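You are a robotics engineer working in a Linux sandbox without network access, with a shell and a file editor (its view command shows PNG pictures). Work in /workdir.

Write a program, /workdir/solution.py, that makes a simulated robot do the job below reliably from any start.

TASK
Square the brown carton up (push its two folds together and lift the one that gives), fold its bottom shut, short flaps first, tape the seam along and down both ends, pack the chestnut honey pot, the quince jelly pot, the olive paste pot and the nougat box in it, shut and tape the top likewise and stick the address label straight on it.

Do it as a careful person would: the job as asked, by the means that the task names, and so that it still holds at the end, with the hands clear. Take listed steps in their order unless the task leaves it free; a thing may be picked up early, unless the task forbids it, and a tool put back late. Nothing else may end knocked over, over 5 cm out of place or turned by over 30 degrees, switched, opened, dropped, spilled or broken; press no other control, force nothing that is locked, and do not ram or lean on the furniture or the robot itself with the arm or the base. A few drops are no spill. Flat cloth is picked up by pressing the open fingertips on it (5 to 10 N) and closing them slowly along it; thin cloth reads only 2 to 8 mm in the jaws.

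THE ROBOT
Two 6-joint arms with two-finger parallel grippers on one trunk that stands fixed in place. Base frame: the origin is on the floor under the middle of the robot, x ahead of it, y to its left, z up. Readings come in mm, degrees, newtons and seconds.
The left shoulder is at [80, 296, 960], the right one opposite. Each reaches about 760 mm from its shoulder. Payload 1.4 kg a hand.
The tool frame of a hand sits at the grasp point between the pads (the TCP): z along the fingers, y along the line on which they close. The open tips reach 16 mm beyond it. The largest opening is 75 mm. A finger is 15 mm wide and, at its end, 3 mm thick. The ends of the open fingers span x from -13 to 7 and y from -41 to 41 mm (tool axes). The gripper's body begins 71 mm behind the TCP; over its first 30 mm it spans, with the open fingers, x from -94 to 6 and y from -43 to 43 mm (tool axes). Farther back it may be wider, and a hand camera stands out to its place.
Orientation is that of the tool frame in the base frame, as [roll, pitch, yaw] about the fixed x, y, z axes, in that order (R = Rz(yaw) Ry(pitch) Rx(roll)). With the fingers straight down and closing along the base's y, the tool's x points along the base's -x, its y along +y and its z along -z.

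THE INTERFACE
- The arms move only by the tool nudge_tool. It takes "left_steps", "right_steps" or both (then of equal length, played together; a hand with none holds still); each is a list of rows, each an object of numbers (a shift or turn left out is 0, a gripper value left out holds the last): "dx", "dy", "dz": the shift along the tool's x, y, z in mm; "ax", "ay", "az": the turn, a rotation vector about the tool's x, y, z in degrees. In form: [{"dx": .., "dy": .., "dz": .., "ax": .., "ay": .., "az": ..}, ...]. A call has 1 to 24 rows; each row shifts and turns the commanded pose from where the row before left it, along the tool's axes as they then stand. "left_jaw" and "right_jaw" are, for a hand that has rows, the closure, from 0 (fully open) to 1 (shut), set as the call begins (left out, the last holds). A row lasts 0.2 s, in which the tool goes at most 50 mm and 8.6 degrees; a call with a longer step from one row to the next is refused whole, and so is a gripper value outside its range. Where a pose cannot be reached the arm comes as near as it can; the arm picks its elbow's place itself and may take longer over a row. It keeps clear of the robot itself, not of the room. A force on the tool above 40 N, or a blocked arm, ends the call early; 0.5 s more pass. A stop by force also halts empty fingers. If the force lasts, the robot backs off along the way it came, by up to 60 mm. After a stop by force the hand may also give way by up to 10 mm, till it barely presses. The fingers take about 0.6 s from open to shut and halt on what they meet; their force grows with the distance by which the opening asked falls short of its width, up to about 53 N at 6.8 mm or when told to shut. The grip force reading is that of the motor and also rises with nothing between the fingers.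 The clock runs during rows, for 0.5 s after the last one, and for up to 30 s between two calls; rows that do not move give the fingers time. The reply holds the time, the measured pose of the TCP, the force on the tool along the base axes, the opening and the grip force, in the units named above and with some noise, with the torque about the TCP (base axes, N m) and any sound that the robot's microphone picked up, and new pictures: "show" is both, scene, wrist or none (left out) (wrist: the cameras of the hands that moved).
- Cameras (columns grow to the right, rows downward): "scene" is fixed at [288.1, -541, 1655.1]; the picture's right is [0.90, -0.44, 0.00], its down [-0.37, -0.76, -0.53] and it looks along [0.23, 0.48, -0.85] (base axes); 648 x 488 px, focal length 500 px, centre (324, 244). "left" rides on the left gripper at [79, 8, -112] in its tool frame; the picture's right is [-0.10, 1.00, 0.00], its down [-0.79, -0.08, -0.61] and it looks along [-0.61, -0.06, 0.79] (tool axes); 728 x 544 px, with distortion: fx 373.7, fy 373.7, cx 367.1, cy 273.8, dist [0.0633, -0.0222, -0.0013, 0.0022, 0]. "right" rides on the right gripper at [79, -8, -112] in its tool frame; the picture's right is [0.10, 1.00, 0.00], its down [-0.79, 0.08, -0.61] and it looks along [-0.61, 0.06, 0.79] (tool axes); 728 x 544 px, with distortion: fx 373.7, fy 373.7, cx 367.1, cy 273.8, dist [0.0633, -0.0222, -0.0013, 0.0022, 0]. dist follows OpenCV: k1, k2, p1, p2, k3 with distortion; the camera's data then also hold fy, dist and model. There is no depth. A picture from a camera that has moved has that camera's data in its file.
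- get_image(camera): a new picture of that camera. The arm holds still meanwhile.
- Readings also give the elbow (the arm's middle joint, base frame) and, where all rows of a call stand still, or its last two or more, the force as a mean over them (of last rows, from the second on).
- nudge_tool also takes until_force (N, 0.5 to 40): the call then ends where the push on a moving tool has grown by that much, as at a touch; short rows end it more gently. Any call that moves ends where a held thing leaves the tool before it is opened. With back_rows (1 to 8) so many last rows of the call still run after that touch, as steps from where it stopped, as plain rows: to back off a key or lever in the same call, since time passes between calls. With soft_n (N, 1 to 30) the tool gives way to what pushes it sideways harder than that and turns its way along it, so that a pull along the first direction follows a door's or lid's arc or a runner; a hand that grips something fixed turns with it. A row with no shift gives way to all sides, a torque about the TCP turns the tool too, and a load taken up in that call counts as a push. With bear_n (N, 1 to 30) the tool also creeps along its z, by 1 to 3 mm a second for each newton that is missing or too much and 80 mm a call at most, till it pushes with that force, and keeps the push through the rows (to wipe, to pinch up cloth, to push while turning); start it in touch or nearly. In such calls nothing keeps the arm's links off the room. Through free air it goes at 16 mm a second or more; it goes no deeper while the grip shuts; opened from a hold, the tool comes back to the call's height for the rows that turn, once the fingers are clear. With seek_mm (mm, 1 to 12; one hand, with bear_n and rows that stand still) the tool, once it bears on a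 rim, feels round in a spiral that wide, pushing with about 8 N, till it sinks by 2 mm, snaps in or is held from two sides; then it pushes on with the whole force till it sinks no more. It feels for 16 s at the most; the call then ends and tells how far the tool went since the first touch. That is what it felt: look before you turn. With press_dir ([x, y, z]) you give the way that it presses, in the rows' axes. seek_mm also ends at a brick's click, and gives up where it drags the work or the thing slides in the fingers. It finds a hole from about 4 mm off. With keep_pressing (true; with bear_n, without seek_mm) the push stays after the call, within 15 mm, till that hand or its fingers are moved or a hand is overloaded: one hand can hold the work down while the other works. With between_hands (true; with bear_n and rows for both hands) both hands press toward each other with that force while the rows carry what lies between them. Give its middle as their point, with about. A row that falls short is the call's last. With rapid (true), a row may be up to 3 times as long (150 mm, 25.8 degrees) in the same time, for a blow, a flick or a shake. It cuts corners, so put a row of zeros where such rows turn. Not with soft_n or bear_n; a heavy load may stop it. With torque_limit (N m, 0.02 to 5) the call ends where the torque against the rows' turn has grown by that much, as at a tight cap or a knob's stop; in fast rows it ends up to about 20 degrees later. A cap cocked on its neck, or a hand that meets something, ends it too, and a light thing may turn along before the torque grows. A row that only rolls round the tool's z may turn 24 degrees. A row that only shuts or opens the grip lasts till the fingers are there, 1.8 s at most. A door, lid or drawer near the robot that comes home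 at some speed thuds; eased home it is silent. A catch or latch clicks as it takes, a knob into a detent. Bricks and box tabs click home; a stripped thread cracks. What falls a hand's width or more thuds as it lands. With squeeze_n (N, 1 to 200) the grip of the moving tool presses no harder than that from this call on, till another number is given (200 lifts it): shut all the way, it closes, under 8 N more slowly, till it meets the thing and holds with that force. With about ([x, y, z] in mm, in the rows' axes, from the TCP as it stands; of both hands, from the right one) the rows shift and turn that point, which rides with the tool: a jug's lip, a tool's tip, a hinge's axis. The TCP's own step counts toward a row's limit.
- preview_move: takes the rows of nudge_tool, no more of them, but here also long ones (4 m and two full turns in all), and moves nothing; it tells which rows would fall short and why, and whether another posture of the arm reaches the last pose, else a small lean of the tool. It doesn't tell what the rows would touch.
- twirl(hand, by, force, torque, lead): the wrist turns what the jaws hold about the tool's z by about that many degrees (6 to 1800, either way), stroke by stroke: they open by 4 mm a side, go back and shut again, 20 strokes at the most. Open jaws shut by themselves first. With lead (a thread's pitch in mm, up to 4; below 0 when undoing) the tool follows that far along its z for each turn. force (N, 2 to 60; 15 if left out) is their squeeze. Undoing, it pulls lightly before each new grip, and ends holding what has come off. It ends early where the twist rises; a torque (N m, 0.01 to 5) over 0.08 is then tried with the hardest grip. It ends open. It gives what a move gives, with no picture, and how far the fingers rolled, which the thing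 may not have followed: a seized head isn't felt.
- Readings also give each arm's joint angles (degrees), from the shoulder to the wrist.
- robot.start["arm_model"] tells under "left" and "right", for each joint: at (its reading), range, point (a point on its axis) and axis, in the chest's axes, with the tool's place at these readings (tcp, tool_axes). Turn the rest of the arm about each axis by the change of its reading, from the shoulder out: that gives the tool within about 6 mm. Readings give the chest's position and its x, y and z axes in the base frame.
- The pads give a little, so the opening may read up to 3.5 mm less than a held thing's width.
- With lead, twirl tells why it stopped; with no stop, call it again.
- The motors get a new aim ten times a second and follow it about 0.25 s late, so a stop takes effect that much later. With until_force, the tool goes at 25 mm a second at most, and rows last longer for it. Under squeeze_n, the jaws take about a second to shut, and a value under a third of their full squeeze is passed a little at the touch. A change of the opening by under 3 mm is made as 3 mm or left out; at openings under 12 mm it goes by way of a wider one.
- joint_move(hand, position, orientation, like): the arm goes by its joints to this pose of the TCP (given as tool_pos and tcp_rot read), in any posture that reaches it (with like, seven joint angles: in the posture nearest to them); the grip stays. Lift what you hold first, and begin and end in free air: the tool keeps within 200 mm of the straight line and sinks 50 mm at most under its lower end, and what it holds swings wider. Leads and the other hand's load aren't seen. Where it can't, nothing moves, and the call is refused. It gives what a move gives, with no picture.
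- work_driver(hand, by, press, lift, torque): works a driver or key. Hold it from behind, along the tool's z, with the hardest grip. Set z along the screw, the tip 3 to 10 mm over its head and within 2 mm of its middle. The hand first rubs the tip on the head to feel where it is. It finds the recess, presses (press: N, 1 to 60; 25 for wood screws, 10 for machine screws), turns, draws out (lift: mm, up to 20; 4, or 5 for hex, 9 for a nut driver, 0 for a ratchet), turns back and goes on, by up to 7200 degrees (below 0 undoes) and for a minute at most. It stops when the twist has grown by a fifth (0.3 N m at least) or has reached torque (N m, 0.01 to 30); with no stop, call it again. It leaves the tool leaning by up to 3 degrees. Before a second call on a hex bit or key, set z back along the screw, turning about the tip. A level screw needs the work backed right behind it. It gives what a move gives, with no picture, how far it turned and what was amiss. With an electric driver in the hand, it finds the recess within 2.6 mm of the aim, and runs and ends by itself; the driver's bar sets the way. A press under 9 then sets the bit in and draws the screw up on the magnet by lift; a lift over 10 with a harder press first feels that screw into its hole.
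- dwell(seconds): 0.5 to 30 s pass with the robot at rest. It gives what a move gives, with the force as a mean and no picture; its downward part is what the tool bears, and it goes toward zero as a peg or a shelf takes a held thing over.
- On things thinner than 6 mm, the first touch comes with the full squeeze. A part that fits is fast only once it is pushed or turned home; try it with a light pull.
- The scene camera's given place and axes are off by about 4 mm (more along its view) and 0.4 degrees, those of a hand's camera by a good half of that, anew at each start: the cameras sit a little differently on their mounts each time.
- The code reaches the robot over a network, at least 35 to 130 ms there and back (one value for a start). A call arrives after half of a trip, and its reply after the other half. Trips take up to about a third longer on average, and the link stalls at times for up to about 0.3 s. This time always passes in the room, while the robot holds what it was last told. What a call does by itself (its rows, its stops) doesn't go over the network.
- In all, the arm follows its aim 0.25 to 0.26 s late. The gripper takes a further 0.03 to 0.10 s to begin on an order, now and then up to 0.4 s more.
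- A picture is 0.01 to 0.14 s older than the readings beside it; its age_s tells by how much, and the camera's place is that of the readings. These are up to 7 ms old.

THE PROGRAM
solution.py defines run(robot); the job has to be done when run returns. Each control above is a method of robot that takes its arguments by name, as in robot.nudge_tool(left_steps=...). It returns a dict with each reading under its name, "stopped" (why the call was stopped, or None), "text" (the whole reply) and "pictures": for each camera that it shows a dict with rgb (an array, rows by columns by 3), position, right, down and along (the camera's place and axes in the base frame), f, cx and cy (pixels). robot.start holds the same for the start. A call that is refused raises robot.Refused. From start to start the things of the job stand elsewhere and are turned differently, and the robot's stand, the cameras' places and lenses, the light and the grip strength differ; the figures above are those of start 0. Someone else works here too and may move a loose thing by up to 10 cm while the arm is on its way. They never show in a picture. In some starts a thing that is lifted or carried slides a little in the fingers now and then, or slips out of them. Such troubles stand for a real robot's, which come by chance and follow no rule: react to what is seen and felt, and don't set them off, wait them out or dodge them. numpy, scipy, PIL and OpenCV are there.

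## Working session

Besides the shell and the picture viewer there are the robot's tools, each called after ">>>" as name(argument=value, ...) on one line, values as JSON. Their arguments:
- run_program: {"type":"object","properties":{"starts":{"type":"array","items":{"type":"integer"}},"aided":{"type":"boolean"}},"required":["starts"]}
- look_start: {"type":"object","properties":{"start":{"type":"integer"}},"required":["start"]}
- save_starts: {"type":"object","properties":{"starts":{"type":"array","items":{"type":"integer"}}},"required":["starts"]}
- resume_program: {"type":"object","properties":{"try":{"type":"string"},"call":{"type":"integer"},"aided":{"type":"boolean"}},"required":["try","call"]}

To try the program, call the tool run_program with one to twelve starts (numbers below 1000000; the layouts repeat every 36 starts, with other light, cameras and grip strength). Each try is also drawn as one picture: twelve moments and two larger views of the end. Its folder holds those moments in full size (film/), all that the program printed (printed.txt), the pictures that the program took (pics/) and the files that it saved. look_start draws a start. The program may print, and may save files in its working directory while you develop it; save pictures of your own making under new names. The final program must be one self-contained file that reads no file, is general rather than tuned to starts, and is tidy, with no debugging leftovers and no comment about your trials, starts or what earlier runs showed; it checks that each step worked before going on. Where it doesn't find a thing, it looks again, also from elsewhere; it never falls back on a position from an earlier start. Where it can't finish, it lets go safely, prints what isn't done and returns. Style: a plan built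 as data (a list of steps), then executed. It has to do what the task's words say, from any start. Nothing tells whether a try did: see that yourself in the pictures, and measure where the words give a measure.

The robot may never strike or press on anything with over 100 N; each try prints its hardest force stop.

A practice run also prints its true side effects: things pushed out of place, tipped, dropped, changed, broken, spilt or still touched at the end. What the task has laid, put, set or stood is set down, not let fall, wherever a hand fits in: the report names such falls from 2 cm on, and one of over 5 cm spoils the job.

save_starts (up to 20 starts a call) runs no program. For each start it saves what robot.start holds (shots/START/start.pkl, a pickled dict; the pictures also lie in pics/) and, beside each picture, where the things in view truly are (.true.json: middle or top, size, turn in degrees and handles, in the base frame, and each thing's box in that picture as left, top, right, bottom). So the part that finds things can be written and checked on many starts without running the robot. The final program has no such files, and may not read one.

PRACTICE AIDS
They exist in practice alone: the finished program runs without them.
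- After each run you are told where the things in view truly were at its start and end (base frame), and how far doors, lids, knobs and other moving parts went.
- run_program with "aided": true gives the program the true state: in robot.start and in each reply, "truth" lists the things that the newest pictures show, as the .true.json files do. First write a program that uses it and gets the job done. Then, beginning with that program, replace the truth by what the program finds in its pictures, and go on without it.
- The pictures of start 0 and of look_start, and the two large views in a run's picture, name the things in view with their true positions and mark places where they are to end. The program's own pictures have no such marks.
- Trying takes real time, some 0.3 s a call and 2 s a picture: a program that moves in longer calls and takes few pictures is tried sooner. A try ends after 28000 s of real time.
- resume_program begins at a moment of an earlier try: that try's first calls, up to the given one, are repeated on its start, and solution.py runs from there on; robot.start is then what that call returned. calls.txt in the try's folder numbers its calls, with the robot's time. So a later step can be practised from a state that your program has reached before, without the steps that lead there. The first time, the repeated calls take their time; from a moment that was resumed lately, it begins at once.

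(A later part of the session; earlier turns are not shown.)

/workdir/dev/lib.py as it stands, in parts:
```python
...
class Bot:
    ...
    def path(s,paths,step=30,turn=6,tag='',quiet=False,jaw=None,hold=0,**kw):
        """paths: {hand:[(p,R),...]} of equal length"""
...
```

>>> run_program(starts=[228,231,233,234,236,237])

```text
start 228: the program ran to its end; ended at 1669 s after 876 calls; force stops 0; side effects: none; picture: runs/110_start228/film.png
truly, at the start (base frame, mm): brown carton middle [422.0, -163.0, 722.0], turned -104.0 degrees; chestnut honey pot middle [319.0, 197.0, 753.0], turned -34.0 degrees; brown carton inside top [379.0, -152.0, 803.0], turned -104.0 degrees; quince jelly pot middle [464.0, 57.0, 753.0], turned 112.0 degrees; olive paste pot middle [332.0, 16.0, 753.0], turned -167.0 degrees; nougat box middle [420.0, 153.0, 755.0], turned 18.0 degrees; address label middle [582.0, 71.0, 795.0], turned -107.0 degrees; brown carton left bottom flap middle [344.0, -112.0, 728.0], turned to 0.0 degrees (shut 90.0, open 0.0); brown carton front bottom flap middle [333.0, -141.0, 722.0], turned to 0.0 degrees (shut 90.0, open 0.0); brown carton left wall middle [429.0, -134.0, 728.0], turned to 2.0 degrees (shut 90.0, open 0.0); brown carton back bottom flap middle [295.0, -296.0, 731.0], turned to 0.0 degrees (shut 90.0, open 0.0); brown carton right bottom flap middle [291.0, -326.0, 725.0], turned to -0.0 degrees (shut 90.0, open 0.0); brown carton back wall middle [383.0, -318.0, 731.0], turned to 178.0 degrees (shut 90.0, open 0.0); brown carton right wall middle [376.0, -347.0, 725.0], turned to 2.0 degrees (shut 90.0, open 0.0); brown carton left top flap middle [514.0, -155.0, 728.0], turned to 0.0 degrees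 (shut 90.0, open 0.0); brown carton front top flap middle [511.0, -185.0, 722.0], turned to 0.0 degrees (shut 90.0, open 0.0)
truly, at the end (base frame, mm): brown carton middle [360.0, -164.0, 772.0], turned 123.0 degrees; address label middle [452.0, -104.0, 826.0], turned -148.0 degrees; brown carton front top flap middle [394.0, -142.0, 823.0], turned to 90.1 degrees (shut 90.0, open 0.0); brown carton left top flap middle [467.0, -179.0, 819.0], turned to 90.0 degrees (shut 90.0, open 0.0); brown carton left wall middle [490.0, -213.0, 772.0], turned to 89.9 degrees (shut 90.0, open 0.0); red tape gun middle [456.0, -548.0, 749.0], turned -15.0 degrees; brown carton front bottom flap middle [394.0, -142.0, 722.0], turned to 90.0 degrees (shut 90.0, open 0.0); brown carton back top flap middle [463.0, -97.0, 823.0], turned to 90.3 degrees (shut 90.0, open 0.0)
truly, parts that move: brown carton left bottom flap turns from 90 (shut) to 0 (open) degrees: 0 at the start, -0.4 to 98.1 on the way, 89.7 at the end; brown carton front bottom flap turns from 90 (shut) to 0 (open) degrees: 0 at the start, -1.8 to 90.3 on the way, 90 at the end; brown carton left wall turns from 90 (shut) to 0 (open) degrees: 2 at the start, 2 to 132.3 on the way, 89.9 at the end; brown carton back bottom flap turns from 90 (shut) to 0 (open) degrees: 0 at the start, -42.8 to 90.3 on the way, 90 at the end; brown carton right bottom flap turns from 90 (shut) to 0 (open) degrees: -0 at the start, -2.6 to 98.3 on the way, 89.7 at the end; brown carton back wall turns from 90 (shut) to 0 (open) degrees: 178 at the start, 47.7 to 178 on the way, 90.1 at the end; brown carton right wall turns from 90 (shut) to 0 (open) degrees: 2 at the start, 2 to 132.3 on the way, 89.9 at the end; brown carton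 left top flap turns from 90 (shut) to 0 (open) degrees: 0 at the start, -28 to 98.6 on the way, 90 at the end
The carton is packed, taped and labelled.

start 231: the program ran to its end; ended at 1679 s after 883 calls; force stops 0; side effects: none; picture: runs/110_start231/film.png
truly, at the start (base frame, mm): brown carton middle [401.0, -194.0, 722.0], turned -8.0 degrees; chestnut honey pot middle [467.0, 214.0, 753.0], turned 167.0 degrees; brown carton inside top [395.0, -238.0, 803.0], turned -8.0 degrees; quince jelly pot middle [451.0, 137.0, 753.0], turned -82.0 degrees; olive paste pot middle [319.0, 56.0, 753.0], turned 89.0 degrees; nougat box middle [392.0, -14.0, 755.0], turned 11.0 degrees; address label middle [557.0, 90.0, 795.0], turned -83.0 degrees; brown carton left wall middle [371.0, -190.0, 728.0], turned to 2.0 degrees (shut 90.0, open 0.0); brown carton left top flap middle [384.0, -103.0, 728.0], turned to 0.0 degrees (shut 90.0, open 0.0); brown carton left bottom flap middle [359.0, -277.0, 728.0], turned to 0.0 degrees (shut 90.0, open 0.0); brown carton front top flap middle [414.0, -104.0, 722.0], turned to 0.0 degrees (shut 90.0, open 0.0); brown carton front bottom flap middle [388.0, -285.0, 722.0], turned to 0.0 degrees (shut 90.0, open 0.0); brown carton back wall middle [559.0, -217.0, 731.0], turned to 178.0 degrees (shut 90.0, open 0.0); brown carton back top flap middle [572.0, -126.0, 731.0], turned to 0.0 degrees (shut 90.0, open 0.0); brown carton back bottom flap middle [547.0, -307.0, 731.0], turned to 0.0 degrees (shut 90.0, open 0.0); brown carton right top flap middle [602.0, -134.0, 725.0], turned to -0.0 degrees (shut 90.0, open 0.0)
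truly, at the end (base frame, mm): brown carton middle [337.0, -219.0, 772.0], turned 120.0 degrees; address label middle [380.0, -193.0, 825.0], turned -149.0 degrees; brown carton front top flap middle [372.0, -199.0, 823.0], turned to 90.2 degrees (shut 90.0, open 0.0); brown carton left top flap middle [444.0, -240.0, 819.0], turned to 89.9 degrees (shut 90.0, open 0.0); brown carton left wall middle [464.0, -275.0, 772.0], turned to 89.8 degrees (shut 90.0, open 0.0); brown carton back top flap middle [444.0, -158.0, 823.0], turned to 90.1 degrees (shut 90.0, open 0.0); brown carton right top flap middle [372.0, -117.0, 819.0], turned to 89.9 degrees (shut 90.0, open 0.0); brown carton front bottom flap middle [372.0, -199.0, 722.0], turned to 90.0 degrees (shut 90.0, open 0.0); red tape gun middle [461.0, -537.0, 749.0], turned -11.0 degrees; brown carton back wall middle [479.0, -137.0, 772.0], turned to 90.2 degrees (shut 90.0, open 0.0)
truly, parts that move: brown carton left wall turns from 90 (shut) to 0 (open) degrees: 2 at the start, 2 to 132.3 on the way, 89.8 at the end; brown carton left top flap turns from 90 (shut) to 0 (open) degrees: 0 at the start, -28.4 to 98.4 on the way, 89.9 at the end; brown carton left bottom flap turns from 90 (shut) to 0 (open) degrees: 0 at the start, -1.1 to 98.3 on the way, 89.7 at the end; brown carton front top flap turns from 90 (shut) to 0 (open) degrees: 0 at the start, -1.1 to 90.3 on the way, 90.2 at the end; brown carton front bottom flap turns from 90 (shut) to 0 (open) degrees: 0 at the start, -1 to 90.3 on the way, 90 at the end; brown carton back wall turns from 90 (shut) to 0 (open) degrees: 178 at the start, 47.7 to 178 on the way, 90.2 at the end; brown carton back top flap turns from 90 (shut) to 0 (open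) degrees: 0 at the start, -4.7 to 90.3 on the way, 90.1 at the end; brown carton back bottom flap turns from 90 (shut) to 0 (open) degrees: 0 at the start, -55.5 to 90.3 on the way, 90 at the end
The carton is packed, taped and labelled.

start 233: the program ran to its end; ended at 1728 s after 950 calls; force stops 0; side effects: none; picture: runs/110_start233/film.png
truly, at the start (base frame, mm): brown carton middle [471.0, -125.0, 722.0], turned -85.0 degrees; chestnut honey pot middle [264.0, 69.0, 753.0], turned 90.0 degrees; brown carton inside top [427.0, -129.0, 803.0], turned -85.0 degrees; quince jelly pot middle [351.0, 48.0, 753.0], turned 109.0 degrees; olive paste pot middle [434.0, 50.0, 753.0], turned 91.0 degrees; nougat box middle [321.0, 197.0, 755.0], turned -134.0 degrees; address label middle [557.0, 117.0, 795.0], turned -120.0 degrees; brown carton front bottom flap middle [380.0, -134.0, 722.0], turned to 0.0 degrees (shut 90.0, open 0.0); brown carton left bottom flap middle [382.0, -103.0, 728.0], turned to 0.0 degrees (shut 90.0, open 0.0); brown carton back bottom flap middle [395.0, -293.0, 731.0], turned to 0.0 degrees (shut 90.0, open 0.0); brown carton left wall middle [469.0, -95.0, 728.0], turned to 2.0 degrees (shut 90.0, open 0.0); brown carton right bottom flap middle [402.0, -322.0, 725.0], turned to -0.0 degrees (shut 90.0, open 0.0); brown carton back wall middle [486.0, -284.0, 731.0], turned to 178.0 degrees (shut 90.0, open 0.0); brown carton left top flap middle [556.0, -87.0, 728.0], turned to 0.0 degrees (shut 90.0, open 0.0); brown carton front top flap middle [562.0, -117.0, 722.0], turned to 0.0 degrees (shut 90.0, open 0.0); brown carton back top flap middle [577.0, -276.0, 731.0], turned to 0.0 degrees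 (shut 90.0, open 0.0)
truly, at the end (base frame, mm): brown carton middle [353.0, -164.0, 772.0], turned 121.0 degrees; address label middle [447.0, -102.0, 825.0], turned -149.0 degrees; red tape gun middle [408.0, -494.0, 749.0], turned 24.0 degrees; brown carton front top flap middle [387.0, -143.0, 823.0], turned to 90.2 degrees (shut 90.0, open 0.0); brown carton left top flap middle [459.0, -182.0, 819.0], turned to 90.0 degrees (shut 90.0, open 0.0); brown carton left wall middle [480.0, -217.0, 772.0], turned to 89.8 degrees (shut 90.0, open 0.0); brown carton back top flap middle [458.0, -100.0, 823.0], turned to 90.3 degrees (shut 90.0, open 0.0); brown carton front bottom flap middle [387.0, -143.0, 722.0], turned to 90.0 degrees (shut 90.0, open 0.0); brown carton right top flap middle [386.0, -61.0, 819.0], turned to 90.0 degrees (shut 90.0, open 0.0)
truly, parts that move: brown carton front bottom flap turns from 90 (shut) to 0 (open) degrees: 0 at the start, -5.2 to 90.3 on the way, 90 at the end; brown carton left bottom flap turns from 90 (shut) to 0 (open) degrees: 0 at the start, 0 to 100.2 on the way, 89.7 at the end; brown carton back bottom flap turns from 90 (shut) to 0 (open) degrees: 0 at the start, -50.9 to 90.3 on the way, 90 at the end; brown carton left wall turns from 90 (shut) to 0 (open) degrees: 2 at the start, 2 to 132.8 on the way, 89.8 at the end; brown carton right bottom flap turns from 90 (shut) to 0 (open) degrees: -0 at the start, -11.7 to 95.8 on the way, 89.7 at the end; brown carton back wall turns from 90 (shut) to 0 (open) degrees: 178 at the start, 47.2 to 178 on the way, 90.2 at the end; brown carton left top flap turns from 90 (shut) to 0 (open) degrees: 0 at the start, -28.1 to 98.9 on the way, 90 at the end; brown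 carton front top flap turns from 90 (shut) to 0 (open) degrees: 0 at the start, -1.3 to 90.3 on the way, 90.2 at the end
The carton is packed, taped and labelled.

start 234: the program ran to its end; ended at 1566 s after 865 calls; force stops 0; side effects: none; picture: runs/110_start234/film.png
truly, at the start (base frame, mm): brown carton middle [395.0, -80.0, 722.0], turned -90.0 degrees; chestnut honey pot middle [276.0, 85.0, 753.0], turned 25.0 degrees; brown carton inside top [350.0, -80.0, 803.0], turned -90.0 degrees; quince jelly pot middle [301.0, 277.0, 753.0], turned -145.0 degrees; olive paste pot middle [395.0, 105.0, 753.0], turned -80.0 degrees; nougat box middle [421.0, 172.0, 755.0], turned 173.0 degrees; address label middle [510.0, 140.0, 795.0], turned -90.0 degrees; brown carton left bottom flap middle [308.0, -50.0, 728.0], turned to 0.0 degrees (shut 90.0, open 0.0); brown carton front bottom flap middle [304.0, -80.0, 722.0], turned to 0.0 degrees (shut 90.0, open 0.0); brown carton left wall middle [395.0, -50.0, 728.0], turned to 2.0 degrees (shut 90.0, open 0.0); brown carton back bottom flap middle [304.0, -240.0, 731.0], turned to 0.0 degrees (shut 90.0, open 0.0); brown carton back wall middle [395.0, -240.0, 731.0], turned to 178.0 degrees (shut 90.0, open 0.0); brown carton left top flap middle [482.0, -50.0, 728.0], turned to 0.0 degrees (shut 90.0, open 0.0); brown carton front top flap middle [486.0, -80.0, 722.0], turned to 0.0 degrees (shut 90.0, open 0.0); brown carton right bottom flap middle [307.0, -270.0, 725.0], turned to -0.0 degrees (shut 90.0, open 0.0); brown carton right wall middle [395.0, -270.0, 725.0], turned to 2.0 degrees (shut 90.0, open 0.0)
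truly, at the end (base frame, mm): brown carton middle [355.0, -164.0, 772.0], turned 123.0 degrees; address label middle [447.0, -98.0, 825.0], turned -146.0 degrees; red tape gun middle [419.0, -465.0, 749.0], turned 9.0 degrees; brown carton front top flap middle [389.0, -143.0, 823.0], turned to 90.1 degrees (shut 90.0, open 0.0); brown carton left top flap middle [460.0, -179.0, 819.0], turned to 90.0 degrees (shut 90.0, open 0.0); brown carton left wall middle [483.0, -213.0, 772.0], turned to 88.3 degrees (shut 90.0, open 0.0); brown carton back top flap middle [456.0, -95.0, 823.0], turned to 90.3 degrees (shut 90.0, open 0.0); brown carton front bottom flap middle [389.0, -143.0, 722.0], turned to 90.0 degrees (shut 90.0, open 0.0); brown carton right top flap middle [385.0, -58.0, 819.0], turned to 90.0 degrees (shut 90.0, open 0.0); brown carton right wall middle [363.0, -24.0, 772.0], turned to 88.3 degrees (shut 90.0, open 0.0)
truly, parts that move: brown carton left bottom flap turns from 90 (shut) to 0 (open) degrees: 0 at the start, -0.1 to 97.1 on the way, 89.7 at the end; brown carton front bottom flap turns from 90 (shut) to 0 (open) degrees: 0 at the start, -0.8 to 90.3 on the way, 90 at the end; brown carton left wall turns from 90 (shut) to 0 (open) degrees: 2 at the start, 2 to 132.2 on the way, 88.3 at the end; brown carton back bottom flap turns from 90 (shut) to 0 (open) degrees: 0 at the start, -46.6 to 90.3 on the way, 90 at the end; brown carton back wall turns from 90 (shut) to 0 (open) degrees: 178 at the start, 47.8 to 178 on the way, 91.7 at the end; brown carton left top flap turns from 90 (shut) to 0 (open) degrees: 0 at the start, -28.8 to 95.9 on the way, 90 at the end; brown carton front top flap turns from 90 (shut) to 0 (open) degrees: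 0 at the start, -0.1 to 90.3 on the way, 90.1 at the end; brown carton right bottom flap turns from 90 (shut) to 0 (open) degrees: -0 at the start, -7.4 to 97.1 on the way, 89.7 at the end
The carton is packed, taped and labelled.

start 236: the program ran to its end; ended at 1657 s after 895 calls; force stops 0; side effects: none; picture: runs/110_start236/film.png
truly, at the start (base frame, mm): chestnut honey pot middle [418.0, 154.0, 753.0], turned -20.0 degrees; brown carton inside top [450.0, -130.0, 803.0], turned -90.0 degrees; quince jelly pot middle [498.0, 28.0, 753.0], turned 177.0 degrees; olive paste pot middle [523.0, 241.0, 753.0], turned 106.0 degrees; nougat box middle [395.0, 62.0, 755.0], turned 154.0 degrees; address label middle [610.0, 90.0, 795.0], turned -90.0 degrees; brown carton left bottom flap middle [408.0, -100.0, 728.0], turned to 0.0 degrees (shut 90.0, open 0.0); brown carton front bottom flap middle [404.0, -130.0, 722.0], turned to 0.0 degrees (shut 90.0, open 0.0); brown carton left wall middle [495.0, -100.0, 728.0], turned to 2.0 degrees (shut 90.0, open 0.0); brown carton back bottom flap middle [404.0, -290.0, 731.0], turned to 0.0 degrees (shut 90.0, open 0.0); brown carton right bottom flap middle [407.0, -320.0, 725.0], turned to -0.0 degrees (shut 90.0, open 0.0); brown carton back wall middle [495.0, -290.0, 731.0], turned to 178.0 degrees (shut 90.0, open 0.0); brown carton left top flap middle [582.0, -100.0, 728.0], turned to 0.0 degrees (shut 90.0, open 0.0); brown carton front top flap middle [586.0, -130.0, 722.0], turned to 0.0 degrees (shut 90.0, open 0.0); brown carton right wall middle [495.0, -320.0, 725.0], turned to 2.0 degrees (shut 90.0, open 0.0); brown carton back top flap middle [586.0, -290.0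, 731.0], turned to 0.0 degrees (shut 90.0, open 0.0)
truly, at the end (base frame, mm): brown carton middle [365.0, -172.0, 772.0], turned 124.0 degrees; address label middle [401.0, -143.0, 825.0], turned -146.0 degrees; brown carton front top flap middle [399.0, -150.0, 823.0], turned to 90.2 degrees (shut 90.0, open 0.0); brown carton left top flap middle [473.0, -186.0, 819.0], turned to 89.9 degrees (shut 90.0, open 0.0); brown carton left wall middle [495.0, -220.0, 772.0], turned to 89.9 degrees (shut 90.0, open 0.0); brown carton front bottom flap middle [399.0, -150.0, 722.0], turned to 90.0 degrees (shut 90.0, open 0.0); red tape gun middle [519.0, -513.0, 749.0], turned 11.0 degrees; brown carton back top flap middle [467.0, -104.0, 823.0], turned to 90.2 degrees (shut 90.0, open 0.0)
truly, parts that move: brown carton left bottom flap turns from 90 (shut) to 0 (open) degrees: 0 at the start, -0.3 to 97.3 on the way, 89.7 at the end; brown carton front bottom flap turns from 90 (shut) to 0 (open) degrees: 0 at the start, -4.7 to 90.3 on the way, 90 at the end; brown carton left wall turns from 90 (shut) to 0 (open) degrees: 2 at the start, 2 to 130.3 on the way, 89.9 at the end; brown carton back bottom flap turns from 90 (shut) to 0 (open) degrees: 0 at the start, -59.3 to 90.3 on the way, 90 at the end; brown carton right bottom flap turns from 90 (shut) to 0 (open) degrees: -0 at the start, -19 to 95.1 on the way, 89.7 at the end; brown carton back wall turns from 90 (shut) to 0 (open) degrees: 178 at the start, 49.7 to 178 on the way, 90.1 at the end; brown carton left top flap turns from 90 (shut) to 0 (open) degrees: 0 at the start, -28.3 to 95.9 on the way, 89.9 at the end; brown carton front top flap turns from 90 (shut) to 0 (open) degrees: 0 at the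 start, -0.6 to 90.3 on the way, 90.2 at the end
The carton is packed, taped and labelled.

start 237: the program ran to its end; ended at 1849 s after 975 calls; force stops 0; side effects: none; picture: runs/110_start237/film.png
truly, at the start (base frame, mm): brown carton middle [474.0, -200.0, 722.0], turned -90.0 degrees; chestnut honey pot middle [474.0, 5.0, 753.0], turned -105.0 degrees; brown carton inside top [430.0, -200.0, 803.0], turned -90.0 degrees; quince jelly pot middle [408.0, 116.0, 753.0], turned -88.0 degrees; olive paste pot middle [479.0, 195.0, 753.0], turned 62.0 degrees; nougat box middle [374.0, 189.0, 755.0], turned 20.0 degrees; address label middle [610.0, 40.0, 795.0], turned -90.0 degrees; brown carton left bottom flap middle [387.0, -170.0, 728.0], turned to 0.0 degrees (shut 90.0, open 0.0); brown carton front bottom flap middle [383.0, -200.0, 722.0], turned to 0.0 degrees (shut 90.0, open 0.0); brown carton left wall middle [475.0, -170.0, 728.0], turned to 2.0 degrees (shut 90.0, open 0.0); brown carton back bottom flap middle [382.0, -360.0, 731.0], turned to 0.0 degrees (shut 90.0, open 0.0); brown carton left top flap middle [562.0, -171.0, 728.0], turned to 0.0 degrees (shut 90.0, open 0.0); brown carton back wall middle [473.0, -360.0, 731.0], turned to 178.0 degrees (shut 90.0, open 0.0); brown carton front top flap middle [566.0, -201.0, 722.0], turned to 0.0 degrees (shut 90.0, open 0.0); brown carton back top flap middle [565.0, -361.0, 731.0], turned to 0.0 degrees (shut 90.0, open 0.0); small sauce bottle middle [490.0, 729.0, 800.0], turned -90.0 degrees
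truly, at the end (base frame, mm): brown carton middle [339.0, -222.0, 772.0], turned 123.0 degrees; address label middle [377.0, -193.0, 826.0], turned -147.0 degrees; brown carton front top flap middle [373.0, -200.0, 823.0], turned to 90.3 degrees (shut 90.0, open 0.0); brown carton left top flap middle [446.0, -238.0, 819.0], turned to 90.0 degrees (shut 90.0, open 0.0); brown carton left wall middle [469.0, -272.0, 772.0], turned to 90.0 degrees (shut 90.0, open 0.0); brown carton right top flap middle [369.0, -118.0, 819.0], turned to 90.0 degrees (shut 90.0, open 0.0); brown carton back top flap middle [442.0, -156.0, 823.0], turned to 90.1 degrees (shut 90.0, open 0.0); brown carton front bottom flap middle [373.0, -200.0, 722.0], turned to 90.0 degrees (shut 90.0, open 0.0); brown carton right wall middle [347.0, -84.0, 772.0], turned to 90.0 degrees (shut 90.0, open 0.0); brown carton back wall middle [476.0, -134.0, 772.0], turned to 90.0 degrees (shut 90.0, open 0.0); red tape gun middle [520.0, -571.0, 749.0], turned 9.0 degrees
truly, parts that move: brown carton left bottom flap turns from 90 (shut) to 0 (open) degrees: 0 at the start, -0.6 to 99.7 on the way, 89.7 at the end; brown carton front bottom flap turns from 90 (shut) to 0 (open) degrees: 0 at the start, -4.8 to 90.3 on the way, 90 at the end; brown carton left wall turns from 90 (shut) to 0 (open) degrees: 2 at the start, 2 to 132.7 on the way, 90 at the end; brown carton back bottom flap turns from 90 (shut) to 0 (open) degrees: 0 at the start, -52.3 to 90.3 on the way, 90 at the end; brown carton left top flap turns from 90 (shut) to 0 (open) degrees: 0 at the start, -27.6 to 99.1 on the way, 90 at the end; brown carton back wall turns from 90 (shut) to 0 (open) degrees: 178 at the start, 47.3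 to 178 on the way, 90 at the end; brown carton front top flap turns from 90 (shut) to 0 (open) degrees: 0 at the start, -0.6 to 90.3 on the way, 90.3 at the end; brown carton back top flap turns from 90 (shut) to 0 (open) degrees: 0 at the start, -3.5 to 90.3 on the way, 90.1 at the end
The carton is packed, taped and labelled.
```

```bash
cd /workdir; cp solution.py dev/solution_110.py; sort -k2 -n /tmp/mem.txt | tail -2; sort -k4 -n /tmp/mem.txt | tail -1; ls runs/110_start228/film; ls runs/110_start228/pics | grep png | tr '\n' ' '
```

```text
00_0s.png
01_100s.png
02_213s.png
03_433s.png
04_563s.png
05_741s.png
06_983s.png
07_1100s.png
08_1244s.png
09_1377s.png
10_1539s.png
11_1669s.png
000_left.png 000_right.png 000_scene.png 001_left.png 002_right.png 008_scene.png 010_left.png 013_left.png 015_left.png 018_left.png 020_left.png 024_left.png 027_left.png 029_left.png 033_right.png 036_right.png 038_right.png 042_right.png 045_right.png 047_right.png 050_right.png 052_right.png 056_left.png 059_left.png 062_left.png 066_right.png 068_right.png 069_scene.png 071_right.png 074_left.png 075_scene.png 095_left.png 096_scene.png 115_left.png 116_scene.png 133_scene.png 135_left.png 151_scene.png 153_left.png 154_scene.png 156_left.png 180_scene.png 182_right.png 215_scene.png 217_right.png 235_scene.png 237_right.png 252_scene.png 254_right.png 271_scene.png 273_right.png 286_scene.png 288_left.png 302_scene.png 304_right.png 316_scene.png 318_left.png 335_scene.png 337_left.png 352_scene.png 354_left.png 372_scene.png 374_right.png 375_scene.png 377_right.png 389_scene.png 391_right.png 399_right.png 409_right.png 480_scene.png 482_right.png 484_left.png 487_right.png 505_scene.png 507_left.png 509_right.png 532_scene.png 534_right.png 555_scene.png 557_right.png 560_left.png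 561_scene.png 563_left.png 565_left.png 566_scene.png 584_left.png 585_scene.png 603_left.png 604_scene.png 621_left.png 622_scene.png 639_left.png 664_scene.png 666_right.png 678_scene.png 680_right.png 690_scene.png 692_left.png 706_scene.png 708_right.png 720_scene.png 722_left.png 738_scene.png 740_left.png 764_scene.png 766_right.png 767_scene.png 769_right.png 776_right.png 785_right.png 855_scene.png 857_right.png 859_left.png 862_right.png 866_left.png 868_left.png 906_right.png 908_right.png 909_scene.png 911_right.png 923_scene.png 925_right.png sort: cannot read: /tmp/mem.txt: No such file or directory
sort: cannot read: /tmp/mem.txt: No such file or directory
```

View /workdir/runs/110_start228/film.png

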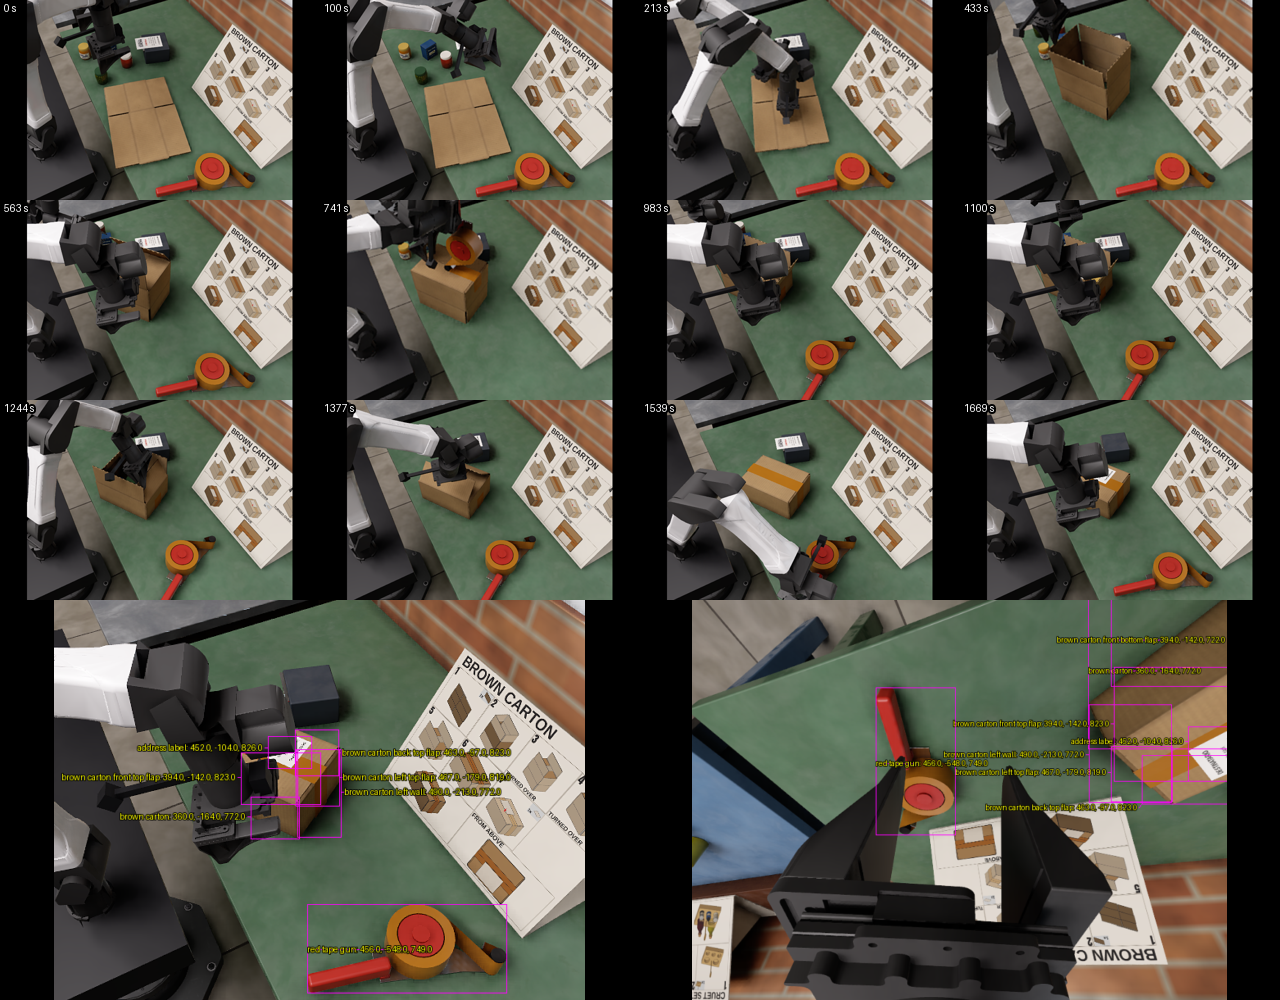

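```bash
cd /workdir; cat > dev/verify.py <<'F'
import sys,glob,os,cv2,numpy as np
rows=[]
for d in sorted(sum([glob.glob(f'/workdir/runs/{a}*') for a in sys.argv[1:]],[])):
    P=sorted((int(os.path.basename(f).split('_')[0]),f.split('_')[-1][0],f) for f in glob.glob(d+'/pics/*.png'))
    g=[i for i in range(1,len(P)) if P[i][0]-P[i-1][0]>52 and P[i-1][1]=='r']
    def ends(i):
        j=next(k for k in range(i+2,len(P)) if P[k][1]=='l' and P[k-1][1]!='s')
        while P[j+1][1]=='l': j+=1
        k=j+1
        while k+1<len(P) and P[k+1][1]=='r': k+=1
        return [j,k]
    try:
        b,t=ends(g[0]),ends(g[-1])
        ins=[i for i in range(b[1]+1,g[-1]) if P[i][1]=='l' and P[i][0]-P[i-1][0]>10 and P[i+1][0]-P[i][0]>2][-1]
        lab=next(i for i in range(t[1]+1,len(P)) if P[i][1]=='r' and P[i][0]-P[i-1][0]>25)
        idx=b+[ins]+t+[lab]
    except Exception as e: print(d,'?',repr(e)); idx=list(range(len(P)-6,len(P)))
    ims=[cv2.resize(cv2.imread(P[i][2])[0:330,147:587],(252,189),interpolation=cv2.INTER_AREA) for i in idx]
    cv2.putText(ims[0],d.split('start')[1],(4,22),0,.8,(0,255,255),2); rows.append(np.hstack(ims)); print(d[14:],len(g),[P[i][0] for i in idx])
cv2.imwrite('/workdir/v/m.png',np.vstack(rows))
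F
python dev/verify.py 110
```

```text
110_start228 2 [484, 487, 639, 859, 862, 906]
110_start231 2 [468, 471, 618, 845, 848, 910]
110_start233 2 [535, 538, 696, 932, 935, 978]
110_start234 2 [463, 466, 622, 847, 850, 893]
110_start236 2 [489, 492, 637, 876, 879, 924]
110_start237 3 [460, 464, 612, 934, 937, 1001]
```

View /workdir/v/m.png

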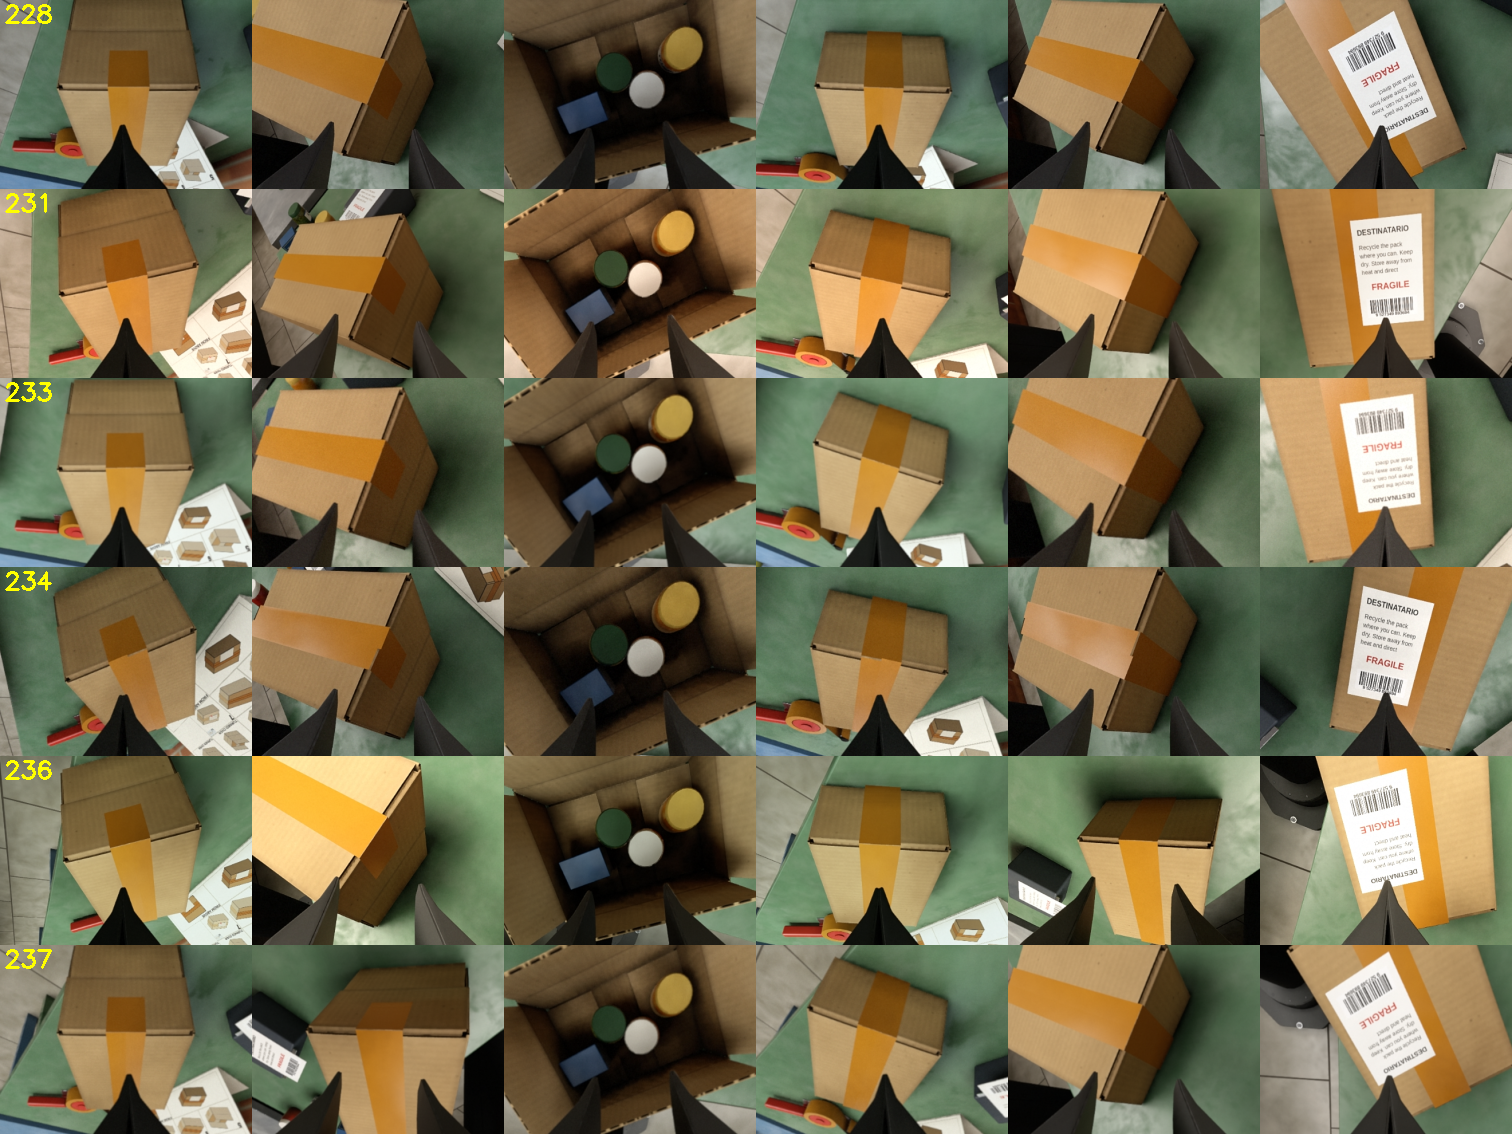

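```bash
cd /workdir && cmp solution.py dev/solution_110.py && wc -l solution.py && free -m
```

```text
2599 solution.py
               total        used        free      shared  buff/cache   available
Mem:            3984         373        3548          13         304        3610
Swap:              0           0           0
```

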